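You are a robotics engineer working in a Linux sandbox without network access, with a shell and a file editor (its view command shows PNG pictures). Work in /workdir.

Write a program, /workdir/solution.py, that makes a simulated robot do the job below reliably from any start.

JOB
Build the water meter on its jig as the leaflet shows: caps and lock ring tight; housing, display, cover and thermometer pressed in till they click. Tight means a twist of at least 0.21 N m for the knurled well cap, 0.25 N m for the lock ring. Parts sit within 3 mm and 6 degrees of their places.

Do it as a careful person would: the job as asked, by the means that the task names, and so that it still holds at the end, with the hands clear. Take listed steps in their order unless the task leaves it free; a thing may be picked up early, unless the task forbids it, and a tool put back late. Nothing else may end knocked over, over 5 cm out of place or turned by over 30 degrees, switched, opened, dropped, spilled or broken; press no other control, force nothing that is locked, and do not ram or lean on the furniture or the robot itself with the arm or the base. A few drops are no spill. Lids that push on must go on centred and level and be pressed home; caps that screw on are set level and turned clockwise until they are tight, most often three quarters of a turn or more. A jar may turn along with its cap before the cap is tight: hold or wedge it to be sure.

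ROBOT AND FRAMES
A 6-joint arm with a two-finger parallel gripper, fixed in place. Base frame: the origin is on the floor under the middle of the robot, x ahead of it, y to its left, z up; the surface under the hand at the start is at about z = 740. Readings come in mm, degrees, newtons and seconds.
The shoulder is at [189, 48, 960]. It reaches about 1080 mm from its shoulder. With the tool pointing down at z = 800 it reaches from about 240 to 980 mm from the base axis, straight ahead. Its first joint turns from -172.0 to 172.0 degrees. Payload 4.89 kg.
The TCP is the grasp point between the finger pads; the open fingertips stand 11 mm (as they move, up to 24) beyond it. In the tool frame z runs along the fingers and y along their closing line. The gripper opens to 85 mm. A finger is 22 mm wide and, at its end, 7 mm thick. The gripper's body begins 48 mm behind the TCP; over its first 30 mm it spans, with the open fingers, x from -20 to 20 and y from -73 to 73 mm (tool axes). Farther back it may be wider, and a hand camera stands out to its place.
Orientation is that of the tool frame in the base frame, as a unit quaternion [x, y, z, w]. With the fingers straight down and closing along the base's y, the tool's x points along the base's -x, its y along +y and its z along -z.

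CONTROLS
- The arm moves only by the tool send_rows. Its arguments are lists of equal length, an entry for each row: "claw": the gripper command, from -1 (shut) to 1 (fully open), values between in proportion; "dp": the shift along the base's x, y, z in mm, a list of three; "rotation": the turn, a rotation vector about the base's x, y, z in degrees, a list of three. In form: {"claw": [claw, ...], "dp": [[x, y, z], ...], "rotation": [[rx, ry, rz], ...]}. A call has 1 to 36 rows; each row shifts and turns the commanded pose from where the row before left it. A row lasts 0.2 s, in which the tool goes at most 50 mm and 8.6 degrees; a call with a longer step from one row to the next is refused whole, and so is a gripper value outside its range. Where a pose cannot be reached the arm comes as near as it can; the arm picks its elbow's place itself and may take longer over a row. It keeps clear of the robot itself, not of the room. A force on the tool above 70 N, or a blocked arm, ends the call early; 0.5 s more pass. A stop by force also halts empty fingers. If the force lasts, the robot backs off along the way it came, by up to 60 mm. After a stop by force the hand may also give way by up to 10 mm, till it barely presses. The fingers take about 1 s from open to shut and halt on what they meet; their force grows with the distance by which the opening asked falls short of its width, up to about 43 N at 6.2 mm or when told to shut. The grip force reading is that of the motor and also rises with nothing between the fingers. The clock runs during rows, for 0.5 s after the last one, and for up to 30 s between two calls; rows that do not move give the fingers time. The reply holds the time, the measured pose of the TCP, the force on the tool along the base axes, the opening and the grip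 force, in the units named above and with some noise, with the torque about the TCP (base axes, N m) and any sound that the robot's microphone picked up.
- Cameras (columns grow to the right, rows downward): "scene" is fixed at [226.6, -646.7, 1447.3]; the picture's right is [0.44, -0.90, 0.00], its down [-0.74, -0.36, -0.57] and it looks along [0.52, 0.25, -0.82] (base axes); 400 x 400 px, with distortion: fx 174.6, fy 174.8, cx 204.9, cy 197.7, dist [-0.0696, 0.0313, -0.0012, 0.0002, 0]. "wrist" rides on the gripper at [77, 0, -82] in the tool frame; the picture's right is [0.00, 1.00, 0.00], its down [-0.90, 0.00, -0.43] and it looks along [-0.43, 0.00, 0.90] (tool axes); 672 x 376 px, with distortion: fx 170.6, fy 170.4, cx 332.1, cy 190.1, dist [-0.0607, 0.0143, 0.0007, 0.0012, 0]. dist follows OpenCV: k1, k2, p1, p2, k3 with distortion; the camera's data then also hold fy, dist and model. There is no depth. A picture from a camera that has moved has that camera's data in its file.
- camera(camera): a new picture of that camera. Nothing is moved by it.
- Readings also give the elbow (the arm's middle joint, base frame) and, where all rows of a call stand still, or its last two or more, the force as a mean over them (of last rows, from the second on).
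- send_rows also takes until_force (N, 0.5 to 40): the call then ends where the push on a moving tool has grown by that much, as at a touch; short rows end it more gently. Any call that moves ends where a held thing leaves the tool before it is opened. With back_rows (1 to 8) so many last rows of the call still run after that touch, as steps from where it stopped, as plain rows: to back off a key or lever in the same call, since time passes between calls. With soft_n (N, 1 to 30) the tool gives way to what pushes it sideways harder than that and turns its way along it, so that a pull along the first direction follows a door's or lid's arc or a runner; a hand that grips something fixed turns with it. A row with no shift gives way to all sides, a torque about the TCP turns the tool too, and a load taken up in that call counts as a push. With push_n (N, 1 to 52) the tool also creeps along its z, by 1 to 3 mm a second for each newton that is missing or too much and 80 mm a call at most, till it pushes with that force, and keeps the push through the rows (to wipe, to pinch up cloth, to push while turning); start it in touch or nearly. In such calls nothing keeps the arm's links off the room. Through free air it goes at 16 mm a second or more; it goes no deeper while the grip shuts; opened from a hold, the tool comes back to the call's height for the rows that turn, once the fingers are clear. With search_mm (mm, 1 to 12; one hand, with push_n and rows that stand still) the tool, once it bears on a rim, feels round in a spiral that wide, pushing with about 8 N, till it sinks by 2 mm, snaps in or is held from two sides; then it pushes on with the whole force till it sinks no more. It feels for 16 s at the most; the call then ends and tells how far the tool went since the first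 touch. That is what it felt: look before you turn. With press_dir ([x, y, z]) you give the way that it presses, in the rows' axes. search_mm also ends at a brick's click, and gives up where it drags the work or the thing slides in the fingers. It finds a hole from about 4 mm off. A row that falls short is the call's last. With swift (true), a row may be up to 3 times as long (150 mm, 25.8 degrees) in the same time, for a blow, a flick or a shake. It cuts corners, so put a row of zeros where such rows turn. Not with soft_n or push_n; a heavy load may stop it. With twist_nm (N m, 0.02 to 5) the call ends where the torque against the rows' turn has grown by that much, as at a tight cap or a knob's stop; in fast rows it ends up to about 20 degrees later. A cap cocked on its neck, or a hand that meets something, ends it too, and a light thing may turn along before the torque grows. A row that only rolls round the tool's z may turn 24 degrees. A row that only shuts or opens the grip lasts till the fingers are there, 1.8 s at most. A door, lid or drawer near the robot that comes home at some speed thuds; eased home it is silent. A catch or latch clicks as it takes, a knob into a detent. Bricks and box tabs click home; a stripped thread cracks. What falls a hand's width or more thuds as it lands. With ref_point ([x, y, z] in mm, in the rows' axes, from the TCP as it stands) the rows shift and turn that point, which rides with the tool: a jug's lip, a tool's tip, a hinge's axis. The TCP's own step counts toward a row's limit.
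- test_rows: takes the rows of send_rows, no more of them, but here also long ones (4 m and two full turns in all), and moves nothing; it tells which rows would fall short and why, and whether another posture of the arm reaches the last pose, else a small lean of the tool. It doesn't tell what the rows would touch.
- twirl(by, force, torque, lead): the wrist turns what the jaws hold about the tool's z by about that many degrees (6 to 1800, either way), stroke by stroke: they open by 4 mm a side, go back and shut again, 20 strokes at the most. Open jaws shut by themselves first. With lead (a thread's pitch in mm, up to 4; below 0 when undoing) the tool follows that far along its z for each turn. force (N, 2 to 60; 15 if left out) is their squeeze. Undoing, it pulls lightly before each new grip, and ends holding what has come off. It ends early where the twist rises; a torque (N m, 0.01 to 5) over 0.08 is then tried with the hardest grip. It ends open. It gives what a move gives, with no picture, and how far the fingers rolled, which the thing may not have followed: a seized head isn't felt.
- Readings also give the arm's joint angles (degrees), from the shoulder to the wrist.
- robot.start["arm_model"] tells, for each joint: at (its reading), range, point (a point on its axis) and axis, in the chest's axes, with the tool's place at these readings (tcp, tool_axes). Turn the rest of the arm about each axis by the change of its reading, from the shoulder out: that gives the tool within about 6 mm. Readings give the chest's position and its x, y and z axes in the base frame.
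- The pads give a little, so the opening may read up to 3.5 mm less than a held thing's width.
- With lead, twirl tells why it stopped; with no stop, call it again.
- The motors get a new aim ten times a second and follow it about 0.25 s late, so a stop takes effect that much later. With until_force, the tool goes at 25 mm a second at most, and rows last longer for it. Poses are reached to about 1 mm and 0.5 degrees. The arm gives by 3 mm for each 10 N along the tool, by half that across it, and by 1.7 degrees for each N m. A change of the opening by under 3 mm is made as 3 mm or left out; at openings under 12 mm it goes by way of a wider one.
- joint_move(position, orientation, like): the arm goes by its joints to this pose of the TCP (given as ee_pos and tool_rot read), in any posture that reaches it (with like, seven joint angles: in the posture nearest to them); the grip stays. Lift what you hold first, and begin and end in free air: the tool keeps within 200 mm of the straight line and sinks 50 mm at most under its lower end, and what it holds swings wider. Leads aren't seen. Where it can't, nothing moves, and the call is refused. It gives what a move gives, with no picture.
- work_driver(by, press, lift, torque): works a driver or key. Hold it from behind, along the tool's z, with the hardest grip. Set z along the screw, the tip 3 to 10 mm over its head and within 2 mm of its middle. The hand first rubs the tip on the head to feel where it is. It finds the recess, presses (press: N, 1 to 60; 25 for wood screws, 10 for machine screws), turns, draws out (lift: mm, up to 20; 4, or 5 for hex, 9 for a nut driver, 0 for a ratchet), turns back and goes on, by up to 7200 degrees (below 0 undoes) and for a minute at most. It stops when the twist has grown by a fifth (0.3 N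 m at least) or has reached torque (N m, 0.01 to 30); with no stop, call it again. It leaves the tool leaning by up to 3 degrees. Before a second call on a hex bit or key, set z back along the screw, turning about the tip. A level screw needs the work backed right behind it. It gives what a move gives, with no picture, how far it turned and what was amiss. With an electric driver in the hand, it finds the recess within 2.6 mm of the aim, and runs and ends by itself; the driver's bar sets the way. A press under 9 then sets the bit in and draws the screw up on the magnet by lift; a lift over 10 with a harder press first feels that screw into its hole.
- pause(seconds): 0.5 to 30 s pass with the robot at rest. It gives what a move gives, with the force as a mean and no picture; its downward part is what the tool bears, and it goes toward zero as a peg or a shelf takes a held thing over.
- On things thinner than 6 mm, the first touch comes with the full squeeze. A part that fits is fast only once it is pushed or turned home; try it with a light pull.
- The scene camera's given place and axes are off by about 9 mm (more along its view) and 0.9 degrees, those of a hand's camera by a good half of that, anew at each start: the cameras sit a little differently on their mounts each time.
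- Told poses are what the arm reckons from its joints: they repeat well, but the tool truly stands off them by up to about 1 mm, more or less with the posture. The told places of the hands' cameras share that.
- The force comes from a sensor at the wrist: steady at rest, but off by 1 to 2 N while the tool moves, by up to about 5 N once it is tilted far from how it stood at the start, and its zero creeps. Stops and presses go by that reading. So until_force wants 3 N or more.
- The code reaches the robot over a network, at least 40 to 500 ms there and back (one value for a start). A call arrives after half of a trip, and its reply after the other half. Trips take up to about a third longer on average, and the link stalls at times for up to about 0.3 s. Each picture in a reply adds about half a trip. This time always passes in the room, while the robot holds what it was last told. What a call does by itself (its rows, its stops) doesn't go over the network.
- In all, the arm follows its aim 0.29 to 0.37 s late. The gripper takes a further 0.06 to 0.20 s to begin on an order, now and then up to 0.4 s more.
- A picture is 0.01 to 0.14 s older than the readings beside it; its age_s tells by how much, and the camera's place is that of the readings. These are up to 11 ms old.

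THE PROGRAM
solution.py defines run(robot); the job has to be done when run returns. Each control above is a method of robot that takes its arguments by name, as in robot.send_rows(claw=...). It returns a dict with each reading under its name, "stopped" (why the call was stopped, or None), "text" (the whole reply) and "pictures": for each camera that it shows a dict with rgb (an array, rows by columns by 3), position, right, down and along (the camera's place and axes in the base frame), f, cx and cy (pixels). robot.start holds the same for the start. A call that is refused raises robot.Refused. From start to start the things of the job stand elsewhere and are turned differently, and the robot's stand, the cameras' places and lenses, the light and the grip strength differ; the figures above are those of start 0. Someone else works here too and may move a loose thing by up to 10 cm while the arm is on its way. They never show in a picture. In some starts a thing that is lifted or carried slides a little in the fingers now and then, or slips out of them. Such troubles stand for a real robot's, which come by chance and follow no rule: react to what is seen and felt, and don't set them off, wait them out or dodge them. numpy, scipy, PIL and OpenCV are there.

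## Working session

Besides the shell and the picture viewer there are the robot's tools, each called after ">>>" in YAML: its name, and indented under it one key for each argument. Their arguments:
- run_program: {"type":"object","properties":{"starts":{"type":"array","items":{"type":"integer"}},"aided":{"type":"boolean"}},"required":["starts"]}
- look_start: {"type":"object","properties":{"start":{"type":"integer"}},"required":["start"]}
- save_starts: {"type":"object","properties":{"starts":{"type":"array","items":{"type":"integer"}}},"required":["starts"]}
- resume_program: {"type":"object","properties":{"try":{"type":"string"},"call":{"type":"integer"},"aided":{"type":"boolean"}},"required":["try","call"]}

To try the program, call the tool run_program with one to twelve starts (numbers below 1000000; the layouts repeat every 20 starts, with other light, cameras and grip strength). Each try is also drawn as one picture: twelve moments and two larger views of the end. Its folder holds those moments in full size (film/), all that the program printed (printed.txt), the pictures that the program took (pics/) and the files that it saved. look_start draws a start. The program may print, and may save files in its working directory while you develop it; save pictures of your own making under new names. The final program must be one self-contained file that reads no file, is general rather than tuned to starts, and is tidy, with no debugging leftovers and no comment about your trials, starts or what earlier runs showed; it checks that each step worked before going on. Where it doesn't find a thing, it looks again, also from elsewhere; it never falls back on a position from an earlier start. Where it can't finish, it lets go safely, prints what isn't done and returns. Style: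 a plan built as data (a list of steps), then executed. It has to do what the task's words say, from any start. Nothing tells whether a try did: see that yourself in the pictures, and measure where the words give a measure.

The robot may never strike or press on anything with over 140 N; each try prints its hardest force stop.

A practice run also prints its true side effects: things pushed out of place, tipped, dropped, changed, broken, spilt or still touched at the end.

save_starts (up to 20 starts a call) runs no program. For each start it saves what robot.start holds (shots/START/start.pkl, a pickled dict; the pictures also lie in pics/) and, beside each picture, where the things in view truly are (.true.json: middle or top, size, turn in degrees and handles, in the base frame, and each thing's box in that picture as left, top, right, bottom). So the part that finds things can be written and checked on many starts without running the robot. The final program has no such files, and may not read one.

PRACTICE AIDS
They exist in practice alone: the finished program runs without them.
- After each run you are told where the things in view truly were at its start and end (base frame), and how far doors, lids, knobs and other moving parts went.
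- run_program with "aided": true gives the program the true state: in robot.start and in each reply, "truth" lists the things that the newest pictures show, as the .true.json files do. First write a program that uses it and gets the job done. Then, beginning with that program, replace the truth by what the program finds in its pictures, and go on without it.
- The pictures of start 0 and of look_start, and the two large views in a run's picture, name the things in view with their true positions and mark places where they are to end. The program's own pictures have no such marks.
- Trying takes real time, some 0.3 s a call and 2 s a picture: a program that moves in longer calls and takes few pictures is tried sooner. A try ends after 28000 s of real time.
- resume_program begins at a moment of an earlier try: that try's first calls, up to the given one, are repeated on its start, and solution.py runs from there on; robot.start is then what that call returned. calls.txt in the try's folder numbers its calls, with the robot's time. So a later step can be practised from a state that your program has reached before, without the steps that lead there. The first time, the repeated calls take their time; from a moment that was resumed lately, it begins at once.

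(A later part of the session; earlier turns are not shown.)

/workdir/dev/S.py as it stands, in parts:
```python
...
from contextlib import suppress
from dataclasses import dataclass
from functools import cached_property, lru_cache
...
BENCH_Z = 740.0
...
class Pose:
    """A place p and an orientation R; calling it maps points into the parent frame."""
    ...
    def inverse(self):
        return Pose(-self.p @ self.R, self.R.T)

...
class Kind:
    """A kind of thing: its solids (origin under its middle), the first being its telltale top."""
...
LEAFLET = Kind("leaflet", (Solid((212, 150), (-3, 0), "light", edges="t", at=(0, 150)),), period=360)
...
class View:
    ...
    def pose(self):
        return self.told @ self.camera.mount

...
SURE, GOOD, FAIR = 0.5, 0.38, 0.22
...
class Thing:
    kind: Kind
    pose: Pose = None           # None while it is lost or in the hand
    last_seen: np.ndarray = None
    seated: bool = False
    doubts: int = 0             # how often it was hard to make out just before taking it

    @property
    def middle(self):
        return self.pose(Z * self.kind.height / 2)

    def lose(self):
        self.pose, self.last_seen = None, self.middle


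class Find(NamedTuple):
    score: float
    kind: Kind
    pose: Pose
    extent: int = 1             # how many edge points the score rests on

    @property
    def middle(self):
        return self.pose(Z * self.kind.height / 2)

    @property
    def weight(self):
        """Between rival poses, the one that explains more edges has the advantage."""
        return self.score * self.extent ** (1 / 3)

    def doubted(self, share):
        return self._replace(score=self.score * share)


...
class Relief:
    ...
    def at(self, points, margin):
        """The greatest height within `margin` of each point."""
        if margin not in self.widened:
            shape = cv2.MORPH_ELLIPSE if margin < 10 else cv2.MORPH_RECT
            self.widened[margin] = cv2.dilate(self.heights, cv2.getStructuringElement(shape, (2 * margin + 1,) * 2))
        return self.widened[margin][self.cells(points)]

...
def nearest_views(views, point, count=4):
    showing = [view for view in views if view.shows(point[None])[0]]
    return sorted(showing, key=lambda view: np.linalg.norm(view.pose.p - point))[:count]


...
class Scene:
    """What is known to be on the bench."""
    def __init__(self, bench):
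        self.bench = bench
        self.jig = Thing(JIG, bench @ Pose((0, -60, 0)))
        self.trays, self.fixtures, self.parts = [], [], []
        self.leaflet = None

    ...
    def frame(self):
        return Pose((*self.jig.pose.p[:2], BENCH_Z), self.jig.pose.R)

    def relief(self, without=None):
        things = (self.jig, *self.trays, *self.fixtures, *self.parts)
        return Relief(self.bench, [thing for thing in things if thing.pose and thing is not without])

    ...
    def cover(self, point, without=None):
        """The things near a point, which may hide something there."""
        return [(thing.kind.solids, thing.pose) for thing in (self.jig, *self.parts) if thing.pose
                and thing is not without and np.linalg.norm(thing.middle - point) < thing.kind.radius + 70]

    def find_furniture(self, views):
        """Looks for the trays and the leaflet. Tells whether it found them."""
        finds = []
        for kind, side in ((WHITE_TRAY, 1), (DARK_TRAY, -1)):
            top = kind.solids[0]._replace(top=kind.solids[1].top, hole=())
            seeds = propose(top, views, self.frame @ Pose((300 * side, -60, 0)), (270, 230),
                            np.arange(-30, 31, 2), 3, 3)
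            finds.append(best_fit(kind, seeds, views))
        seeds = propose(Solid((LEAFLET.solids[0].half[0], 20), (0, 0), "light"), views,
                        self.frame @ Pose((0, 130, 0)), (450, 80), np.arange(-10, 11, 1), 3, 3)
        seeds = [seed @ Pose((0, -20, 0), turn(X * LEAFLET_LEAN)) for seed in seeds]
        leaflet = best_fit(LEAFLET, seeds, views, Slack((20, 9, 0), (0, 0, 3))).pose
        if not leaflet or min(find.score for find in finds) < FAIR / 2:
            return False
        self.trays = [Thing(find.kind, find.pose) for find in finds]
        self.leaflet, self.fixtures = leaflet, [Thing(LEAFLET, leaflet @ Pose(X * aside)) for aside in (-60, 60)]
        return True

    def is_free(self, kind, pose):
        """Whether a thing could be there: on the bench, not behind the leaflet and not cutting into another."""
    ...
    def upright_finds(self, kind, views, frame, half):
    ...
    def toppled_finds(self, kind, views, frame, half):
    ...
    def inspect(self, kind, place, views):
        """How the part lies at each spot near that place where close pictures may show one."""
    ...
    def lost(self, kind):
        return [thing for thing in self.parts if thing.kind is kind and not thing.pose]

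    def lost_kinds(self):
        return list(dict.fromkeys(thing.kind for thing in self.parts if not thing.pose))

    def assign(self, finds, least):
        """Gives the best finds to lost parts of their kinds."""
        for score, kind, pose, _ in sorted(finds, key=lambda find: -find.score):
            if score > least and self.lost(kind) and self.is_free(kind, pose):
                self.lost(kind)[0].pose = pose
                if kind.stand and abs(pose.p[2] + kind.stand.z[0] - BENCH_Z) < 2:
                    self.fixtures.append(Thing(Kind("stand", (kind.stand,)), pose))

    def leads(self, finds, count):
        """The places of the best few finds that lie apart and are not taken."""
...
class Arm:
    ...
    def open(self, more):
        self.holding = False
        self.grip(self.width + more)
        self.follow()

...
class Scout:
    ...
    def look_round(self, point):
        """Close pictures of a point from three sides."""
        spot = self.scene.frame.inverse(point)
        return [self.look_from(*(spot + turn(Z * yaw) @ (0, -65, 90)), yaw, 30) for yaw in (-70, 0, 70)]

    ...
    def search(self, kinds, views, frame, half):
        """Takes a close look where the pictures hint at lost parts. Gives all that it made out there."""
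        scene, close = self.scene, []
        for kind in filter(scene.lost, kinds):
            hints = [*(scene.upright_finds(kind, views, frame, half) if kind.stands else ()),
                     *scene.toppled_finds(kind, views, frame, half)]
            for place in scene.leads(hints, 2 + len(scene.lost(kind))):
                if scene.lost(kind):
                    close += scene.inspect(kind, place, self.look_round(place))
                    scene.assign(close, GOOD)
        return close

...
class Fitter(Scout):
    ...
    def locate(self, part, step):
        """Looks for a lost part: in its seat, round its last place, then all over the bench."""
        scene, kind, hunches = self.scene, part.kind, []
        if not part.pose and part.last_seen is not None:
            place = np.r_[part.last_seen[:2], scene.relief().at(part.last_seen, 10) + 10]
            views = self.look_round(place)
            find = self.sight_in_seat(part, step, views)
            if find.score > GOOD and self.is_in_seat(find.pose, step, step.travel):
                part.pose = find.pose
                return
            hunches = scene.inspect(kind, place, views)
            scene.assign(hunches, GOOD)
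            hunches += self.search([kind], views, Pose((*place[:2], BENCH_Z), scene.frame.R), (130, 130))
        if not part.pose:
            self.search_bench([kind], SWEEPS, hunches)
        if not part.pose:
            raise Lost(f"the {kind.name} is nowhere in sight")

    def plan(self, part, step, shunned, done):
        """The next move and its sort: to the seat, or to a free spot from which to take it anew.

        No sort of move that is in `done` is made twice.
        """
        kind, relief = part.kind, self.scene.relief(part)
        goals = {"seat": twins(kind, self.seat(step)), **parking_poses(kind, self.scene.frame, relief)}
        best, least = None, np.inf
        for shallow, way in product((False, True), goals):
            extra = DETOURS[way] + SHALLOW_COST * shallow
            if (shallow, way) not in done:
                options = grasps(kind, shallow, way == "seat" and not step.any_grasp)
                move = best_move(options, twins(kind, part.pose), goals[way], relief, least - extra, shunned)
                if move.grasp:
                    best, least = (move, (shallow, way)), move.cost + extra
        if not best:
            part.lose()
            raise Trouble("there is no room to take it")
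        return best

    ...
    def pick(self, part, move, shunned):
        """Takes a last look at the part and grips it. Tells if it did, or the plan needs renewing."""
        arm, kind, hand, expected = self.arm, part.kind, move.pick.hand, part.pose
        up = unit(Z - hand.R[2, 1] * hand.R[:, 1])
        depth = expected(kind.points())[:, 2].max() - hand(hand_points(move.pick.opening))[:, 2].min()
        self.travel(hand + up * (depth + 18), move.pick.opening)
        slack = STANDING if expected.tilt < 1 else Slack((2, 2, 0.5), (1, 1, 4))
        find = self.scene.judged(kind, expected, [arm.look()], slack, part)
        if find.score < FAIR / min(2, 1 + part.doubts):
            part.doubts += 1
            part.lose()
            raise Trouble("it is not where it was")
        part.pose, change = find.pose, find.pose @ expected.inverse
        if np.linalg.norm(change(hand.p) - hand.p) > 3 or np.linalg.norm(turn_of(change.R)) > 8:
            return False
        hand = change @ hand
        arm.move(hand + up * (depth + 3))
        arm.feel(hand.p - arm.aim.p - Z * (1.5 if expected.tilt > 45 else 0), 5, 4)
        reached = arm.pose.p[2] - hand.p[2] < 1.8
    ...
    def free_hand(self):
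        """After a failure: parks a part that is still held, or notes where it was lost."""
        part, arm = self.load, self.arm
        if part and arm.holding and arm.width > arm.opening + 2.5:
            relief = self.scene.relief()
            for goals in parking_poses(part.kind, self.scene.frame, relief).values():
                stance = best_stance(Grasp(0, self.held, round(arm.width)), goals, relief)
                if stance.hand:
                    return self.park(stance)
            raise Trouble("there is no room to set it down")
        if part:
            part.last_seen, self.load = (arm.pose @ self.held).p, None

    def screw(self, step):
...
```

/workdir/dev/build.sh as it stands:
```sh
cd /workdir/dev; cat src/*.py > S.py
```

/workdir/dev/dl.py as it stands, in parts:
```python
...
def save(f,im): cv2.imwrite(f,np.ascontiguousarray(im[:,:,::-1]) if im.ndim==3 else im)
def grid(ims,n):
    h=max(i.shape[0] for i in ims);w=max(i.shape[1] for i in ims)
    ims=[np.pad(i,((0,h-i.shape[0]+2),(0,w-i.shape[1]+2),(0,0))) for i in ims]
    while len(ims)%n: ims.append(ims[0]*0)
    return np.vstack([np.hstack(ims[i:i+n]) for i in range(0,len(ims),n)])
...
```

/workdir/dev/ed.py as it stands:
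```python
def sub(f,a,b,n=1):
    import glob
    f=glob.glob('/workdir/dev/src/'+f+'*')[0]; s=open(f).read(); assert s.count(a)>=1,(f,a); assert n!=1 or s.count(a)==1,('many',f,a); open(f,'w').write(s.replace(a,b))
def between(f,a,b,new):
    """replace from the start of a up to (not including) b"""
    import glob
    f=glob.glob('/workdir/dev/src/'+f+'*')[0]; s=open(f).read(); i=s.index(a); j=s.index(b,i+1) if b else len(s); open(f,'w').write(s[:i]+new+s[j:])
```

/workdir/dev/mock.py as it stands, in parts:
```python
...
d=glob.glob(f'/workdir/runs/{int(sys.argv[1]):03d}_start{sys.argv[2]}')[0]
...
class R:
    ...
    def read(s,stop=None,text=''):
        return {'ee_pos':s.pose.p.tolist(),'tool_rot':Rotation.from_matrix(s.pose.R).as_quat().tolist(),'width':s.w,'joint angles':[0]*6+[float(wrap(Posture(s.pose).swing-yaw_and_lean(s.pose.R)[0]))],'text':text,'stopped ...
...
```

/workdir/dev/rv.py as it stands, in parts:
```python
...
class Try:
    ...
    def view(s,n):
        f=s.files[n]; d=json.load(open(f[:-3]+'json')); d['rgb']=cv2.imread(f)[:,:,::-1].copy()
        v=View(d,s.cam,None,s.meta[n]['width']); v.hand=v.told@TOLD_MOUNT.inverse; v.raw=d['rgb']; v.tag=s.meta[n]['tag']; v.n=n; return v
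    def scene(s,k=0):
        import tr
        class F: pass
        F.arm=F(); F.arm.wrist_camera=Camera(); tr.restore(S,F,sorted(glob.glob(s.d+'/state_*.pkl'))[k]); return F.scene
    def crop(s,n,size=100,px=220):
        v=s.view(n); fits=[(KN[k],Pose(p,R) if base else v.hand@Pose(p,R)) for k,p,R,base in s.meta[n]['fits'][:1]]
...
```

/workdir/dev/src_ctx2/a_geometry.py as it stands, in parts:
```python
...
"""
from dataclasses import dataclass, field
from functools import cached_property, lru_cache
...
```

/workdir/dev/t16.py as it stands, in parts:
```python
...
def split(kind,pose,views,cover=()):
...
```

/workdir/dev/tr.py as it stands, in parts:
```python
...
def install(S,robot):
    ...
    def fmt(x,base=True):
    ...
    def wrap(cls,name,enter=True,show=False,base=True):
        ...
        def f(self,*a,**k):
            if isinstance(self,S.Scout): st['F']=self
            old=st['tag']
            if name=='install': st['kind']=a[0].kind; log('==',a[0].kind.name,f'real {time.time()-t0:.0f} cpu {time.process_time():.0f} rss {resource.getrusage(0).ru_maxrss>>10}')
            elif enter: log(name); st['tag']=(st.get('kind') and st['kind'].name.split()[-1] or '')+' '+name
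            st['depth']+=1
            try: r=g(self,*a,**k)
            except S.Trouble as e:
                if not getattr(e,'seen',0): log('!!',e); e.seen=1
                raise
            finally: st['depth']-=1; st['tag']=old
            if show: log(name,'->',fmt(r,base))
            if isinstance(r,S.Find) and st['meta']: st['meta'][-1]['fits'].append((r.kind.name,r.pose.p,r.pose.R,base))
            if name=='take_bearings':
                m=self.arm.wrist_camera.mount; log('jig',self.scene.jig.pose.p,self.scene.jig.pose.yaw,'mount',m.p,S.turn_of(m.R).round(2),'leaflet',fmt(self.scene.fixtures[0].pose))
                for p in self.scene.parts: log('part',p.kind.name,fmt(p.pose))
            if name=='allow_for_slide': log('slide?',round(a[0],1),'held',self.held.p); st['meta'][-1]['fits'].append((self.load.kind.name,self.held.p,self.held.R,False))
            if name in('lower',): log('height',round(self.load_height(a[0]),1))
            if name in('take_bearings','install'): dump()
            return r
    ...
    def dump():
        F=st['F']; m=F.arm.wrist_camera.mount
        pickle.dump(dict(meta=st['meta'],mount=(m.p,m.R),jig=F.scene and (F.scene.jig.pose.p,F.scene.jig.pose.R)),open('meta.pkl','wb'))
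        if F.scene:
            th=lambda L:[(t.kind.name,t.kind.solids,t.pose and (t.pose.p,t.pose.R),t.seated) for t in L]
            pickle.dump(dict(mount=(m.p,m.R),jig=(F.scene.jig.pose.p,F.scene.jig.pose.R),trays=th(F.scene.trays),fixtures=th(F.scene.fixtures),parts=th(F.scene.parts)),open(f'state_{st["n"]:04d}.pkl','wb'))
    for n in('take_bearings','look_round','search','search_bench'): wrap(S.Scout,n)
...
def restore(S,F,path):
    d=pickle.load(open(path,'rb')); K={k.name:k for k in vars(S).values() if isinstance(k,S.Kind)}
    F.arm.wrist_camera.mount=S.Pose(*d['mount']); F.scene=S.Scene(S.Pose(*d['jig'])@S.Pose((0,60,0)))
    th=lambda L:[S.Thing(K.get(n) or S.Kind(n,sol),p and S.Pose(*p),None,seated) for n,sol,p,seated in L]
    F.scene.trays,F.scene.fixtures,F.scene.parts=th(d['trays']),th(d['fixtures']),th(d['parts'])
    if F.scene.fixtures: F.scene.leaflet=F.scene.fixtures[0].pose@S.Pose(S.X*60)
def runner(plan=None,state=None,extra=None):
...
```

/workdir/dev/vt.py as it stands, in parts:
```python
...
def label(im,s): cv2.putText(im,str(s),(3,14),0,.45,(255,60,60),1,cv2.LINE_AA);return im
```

```bash
cd /workdir/dev; cat > t32.py <<'EOF'
"""survey: what is settled from afar (wrongly?), and the leads for the rest"""
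from rv import *
for a in sys.argv[1:]:
    t=Try(*a.split(':')); V=[t.view(n) for n,e in t.meta.items() if e['tag'].strip()=='take_bearings'][1:14]
    T={}
    for v in V:
        for x in t.meta[v.n]['truth']: T[x['name'],tuple(np.round(np.array(x['centre'])/4))]=x
    sc=Scene(t.jig@Pose((0,60,0))); sc.jig.pose=t.jig; sc.find_furniture(V); out=[]
    sc.parts=[Thing(k) for k in [s.kind for s in PLAN]+[HOLDER]]
    U={k:list(sc.upright_finds(k,V,sc.bench,BENCH_HALF)) if k.stands else [] for k in sc.lost_kinds()}
    sc.assign([f for F in U.values() for f in F],SURE)
    true=lambda k,p,d=5:any(x['name']==k.name and np.linalg.norm(p-x['centre'])<d for x in T.values())
    for p in sc.parts:
        if p.pose and p.kind.holds and not true(p.kind,p.middle): out.append('WRONG? '+p.kind.name+str(sc.frame.inverse(p.middle).round()))
    for k in sc.lost_kinds():
        H=[*(sc.upright_finds(k,V,sc.bench,BENCH_HALF) if k.stands else ()),*sc.toppled_finds(k,V,sc.bench,BENCH_HALF)]
        L=sc.leads(H,2+len(sc.lost(k))); txt=k.name.split()[-1][:6]
        for pl in L:
            f=[f for f in H if np.allclose(f.middle,pl)][0]; txt+=f' {"*" if true(k,pl,25) else ""}{f.score:.2f}{"L" if f.pose.tilt>30 else ""}'
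        out.append(txt)
    print(a,*out,sep=' | ',flush=True)
EOF
(python3 t32.py 18:140 18:147 18:148 18:149 18:150 18:153 17:122 17:133 > o1.txt 2>&1 &); timeout 570 python3 t32.py 18:156 18:157 18:159 18:144 18:145 18:154 17:126 17:137; cat o1.txt
```

```text
18:156 | thermo *0.44L
18:157 | strain *0.40 0.26L 0.25L | impell *0.49 0.15L 0.15L | magnet *0.46 0.24 0.19 | ring *0.49 0.18 0.14 | housin *0.42 0.08L | cell *0.41 | board *0.48 0.08 0.07 | thermo *0.34L | holder 0.42 0.21 0.20
18:159 | cell *0.56 0.18L | block *0.64L 0.39L 0.27L | thermo *0.51L 0.12L
18:144 | strain 0.39L *0.29 0.26L | cap *0.48 0.11L | thermo *0.46L 0.09L
18:145 | WRONG? head cover[370.  30.  24.] | thermo 0.53L
18:154 | thermo 0.36L | holder 0.67 0.26 0.26
17:126 | strain *0.43 0.40L 0.27L | thermo *0.43L
17:137 | thermo *0.36L
18:140 | thermo *0.47L
18:147 | thermo *0.50L
18:148 | magnet *0.47 0.45 0.21 | housin *0.38 | cell *0.43L | thermo *0.44L
18:149 | thermo 0.38L
18:150 | housin *0.44 | thermo *0.51L
18:153 | cartri *0.47 0.34L 0.19L | thermo *0.51L
17:122 | strain *0.47 0.24L 0.19L | impell *0.50 | magnet 0.46 *0.46 0.18L | cell *0.47 | thermo *0.43L
```

```bash
cd /workdir/dev; cat > t33.py <<'EOF'
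from rv import *
ims=[]
for a in sys.argv[1:]:
    r,s,name=a.split(':'); k=getattr(S,name); t=Try(r,s); V=[t.view(n) for n,e in t.meta.items() if e['tag'].strip()=='take_bearings'][1:14]
    sc=Scene(t.jig@Pose((0,60,0))); sc.jig.pose=t.jig; sc.find_furniture(V)
    sc.parts=[Thing(k) for k in [s.kind for s in PLAN]+[HOLDER]]
    sc.assign([f for q in sc.lost_kinds() if q.stands and q is not k for f in sc.upright_finds(q,V,sc.bench,BENCH_HALF)],SURE)
    H=[*(sc.upright_finds(k,V,sc.bench,BENCH_HALF) if k.stands else ()),*sc.toppled_finds(k,V,sc.bench,BENCH_HALF)]
    for pl in sc.leads(H,2):
        f=[f for f in H if np.allclose(f.middle,pl)][0]; v=nearest_views(V,pl)[0]; print(a,sc.frame.inverse(pl).round(),round(f.score,2),round(f.pose.tilt))
        ims.append(label(crop(v,pl,120,120/260,[(k,f.pose)],up=Z),f'{s} {f.score:.2f}'))
dl.save('a.png',dl.grid(ims,4))
EOF
python3 t33.py 17:122:MAGNET 18:148:MAGNET 18:144:STRAINER 17:126:STRAINER
```

```text
17:122:MAGNET [ 345. -134.    9.] 0.46 0
17:122:MAGNET [133. -44.   5.] 0.46 0
18:148:MAGNET [267. -71.   8.] 0.47 0
18:148:MAGNET [ 366. -126.    6.] 0.45 18
18:144:STRAINER [428.  26.  12.] 0.39 90
18:144:STRAINER [-226.   75.   19.] 0.29 0
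17:126:STRAINER [-379.   34.   23.] 0.43 0
17:126:STRAINER [409.  68.  12.] 0.4 90
```

View /workdir/dev/a.png

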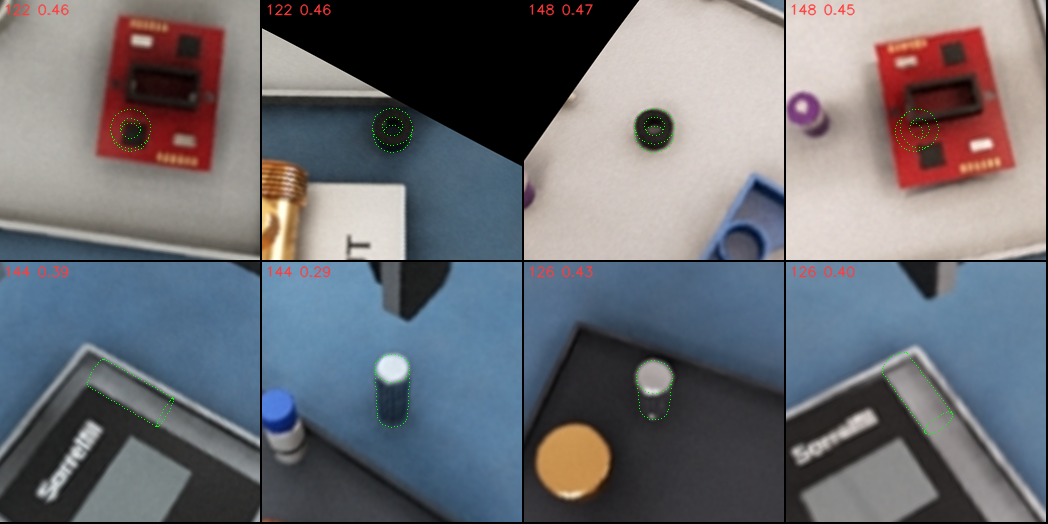

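```bash
cd /workdir/dev; cat > p9.py <<'EOF'
from ed import *
between('d_','''    last_seen: np.ndarray''','''class Find(''','''    seated: bool = False
    lost_at: list = field(default_factory=list)     # where it was each time that it had to be looked for anew

    @property
    def middle(self):
        return self.pose(Z * self.kind.height / 2)

    def lose(self):
        self.lost_at.append(self.middle)
        self.pose = None

    def losses_near(self, place):
        return sum(np.linalg.norm(place - other) < 15 for other in self.lost_at)


''')
sub('a_','import dataclass','import dataclass, field')
sub('d_','''        self.trays, self.fixtures, self.parts = [], [], []
''','''        self.trays, self.stands, self.parts = [], [], []
''')
sub('d_','''        things = (self.jig, *self.trays, *self.fixtures, *self.parts)
''','''        leaflet = [Thing(LEAFLET, self.leaflet @ Pose(X * aside)) for aside in (-60, 60) if self.leaflet]
        things = (self.jig, *self.trays, *leaflet, *self.stands, *self.parts)
''')
sub('d_','''for thing in (self.jig, *self.parts) if thing.pose
                and thing is not without''','''for thing in (self.jig, *self.stands, *self.parts) if thing.pose
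                and thing is not without''')
sub('d_','''        self.trays = [Thing(find.kind, find.pose) for find in finds]
        self.leaflet, self.fixtures = leaflet, [Thing(LEAFLET, leaflet @ Pose(X * aside)) for aside in (-60, 60)]
''','''        self.trays, self.leaflet = [Thing(find.kind, find.pose) for find in finds], leaflet
''')
between('d_','''    def assign(self''',None,'''    def trust(self, find):
        """A find's score, but a weak one at a place where its kind has been lost twice."""
        losses = sum(part.losses_near(find.middle) for part in self.lost(find.kind))
        return min(find.score, (GOOD + FAIR) / 2) if losses > 1 else find.score

    def assign(self, finds, least):
        """Gives the best finds to lost parts of their kinds."""
        for find in sorted(finds, key=self.trust, reverse=True):
            _, kind, pose, _ = find
            if self.trust(find) > least and self.lost(kind) and self.is_free(kind, pose):
                self.lost(kind)[0].pose = pose
                if kind.stand and abs(pose.p[2] + kind.stand.z[0] - BENCH_Z) < 2:
                    self.stands.append(Thing(Kind("stand", (kind.stand,)), pose))

    def leads(self, finds, count):
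        """The places of the best few finds that lie apart and are not taken."""
        leads = []
        for find in sorted(finds, key=self.trust, reverse=True):
            promising = find.score > max([FAIR] + [self.trust(lead) for lead in leads]) / 3
            apart = all(np.linalg.norm(find.middle - lead.middle) > 25 for lead in leads)
            if promising and apart and self.is_free(find.kind, find.pose):
                leads.append(find)
        return [lead.middle for lead in leads[:count]]
''')
sub('g_','''                    scene.assign(close, GOOD)
        return close''','''                    scene.assign([find for find in close if find.pose.tilt < 45], SURE)
            scene.assign(close, GOOD)
        return close''')
sub('g_','''        if not part.pose and part.last_seen is not None:
            place = np.r_[part.last_seen[:2], scene.relief().at(part.last_seen, 10) + 10]''','''        if not part.pose and part.lost_at:
            place = np.r_[part.lost_at[-1][:2], scene.relief().at(part.lost_at[-1], 10) + 10]''')
sub('g_','''FAIR / min(2, 1 + part.doubts):
            part.doubts += 1
''','''FAIR / min(2, 1 + part.losses_near(find.middle)):
''')
sub('g_','''        part.lose()
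        self.scene.assign(self.scene.inspect(part.kind, part.last_seen, self.look_round(part.last_seen)), FAIR)
''','''        place = part.middle
        part.lose()
        self.scene.assign(self.scene.inspect(part.kind, place, self.look_round(place)), FAIR)
''')
sub('g_','''            part.last_seen, self.load = (arm.pose @ self.held).p, None
''','''            part.pose, self.load = arm.pose @ self.held, None
            part.lose()
''')
s=open('tr.py').read()
s=s.replace("fmt(self.scene.fixtures[0].pose)","fmt(self.scene.leaflet)")
s=s.replace("fixtures=th(F.scene.fixtures)","fixtures=th([S.Thing(S.LEAFLET,F.scene.leaflet@S.Pose(S.X*-60))]*2+F.scene.stands if F.scene.leaflet else [])")
s=s.replace("p and S.Pose(*p),None,seated)","p and S.Pose(*p),seated)")
s=s.replace("F.scene.trays,F.scene.fixtures,F.scene.parts=th(d['trays']),th(d['fixtures']),th(d['parts'])","F.scene.trays,fx,F.scene.parts=th(d['trays']),th(d['fixtures']),th(d['parts']); F.scene.stands=fx[2:]")
s=s.replace("if F.scene.fixtures: F.scene.leaflet=F.scene.fixtures[0].pose","if fx: F.scene.leaflet=fx[0].pose")
open('tr.py','w').write(s)
EOF
python3 p9.py; sh build.sh; grep -n "last_seen\|fixtures\|doubts" S.py; awk 'length>120' S.py; (python3 t32.py 18:148 18:144 17:122 18:157 > o1.txt 2>&1 &); timeout 500 python3 mock.py 17 122; cat o1.txt;  grep -a "^ *==\|!!\|assign" /tmp/mock/x_start122/trace.txt | cut -c1-200 | head -60
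```

```text
The water meter is built.
['17', '122'] 255 s 
18:148 | magnet *0.47 0.24 0.21 | housin *0.38 | cell *0.43L | thermo *0.44L
18:144 | strain 0.39L *0.29 0.26L | cap *0.48 | thermo *0.46L
17:122 | strain *0.47 0.24L 0.19L | impell *0.50 | magnet *0.46 0.21 0.18 | cell *0.47 | thermo *0.43L
 assign>0.50 cartridge:0.70 cap:0.64 cap:0.59 chamber:0.72 seal:0.60 bell:0.65 ring:0.74 ring:0.60 housing:0.53 board:0.56 block:0.78 cover:0.70 holder:0.64
  assign>0.50 strainer:0.56
  assign>0.38
  assign>0.50
  assign>0.38 impeller:0.50
  assign>0.50
  assign>0.50
  assign>0.50
  assign>0.38 magnet:0.42
  assign>0.50 cell:0.58
  assign>0.50 cell:0.56
  assign>0.38
  assign>0.50
  assign>0.38 thermometer:0.53
  assign>0.22
== mesh strainer real 168 cpu 165 rss 264
== non-return cartridge real 170 cpu 168 rss 264
== knurled well cap real 173 cpu 170 rss 264
== knurled well cap real 175 cpu 172 rss 264
== measuring chamber real 177 cpu 174 rss 264
== impeller real 179 cpu 176 rss 264
== bowl seal real 181 cpu 179 rss 264
== drive magnet real 183 cpu 181 rss 264
== sealing bell real 187 cpu 184 rss 264
== lock ring real 190 cpu 186 rss 264
== shield ring real 195 cpu 191 rss 264
== head housing real 198 cpu 193 rss 264
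== lithium cell real 203 cpu 198 rss 264
== lithium cell real 207 cpu 201 rss 264
== meter circuit board real 209 cpu 203 rss 264
== display block real 211 cpu 205 rss 264
== plug-in thermometer real 216 cpu 210 rss 264
  assign>0.22 thermometer:0.53
== head cover real 250 cpu 242 rss 264
```

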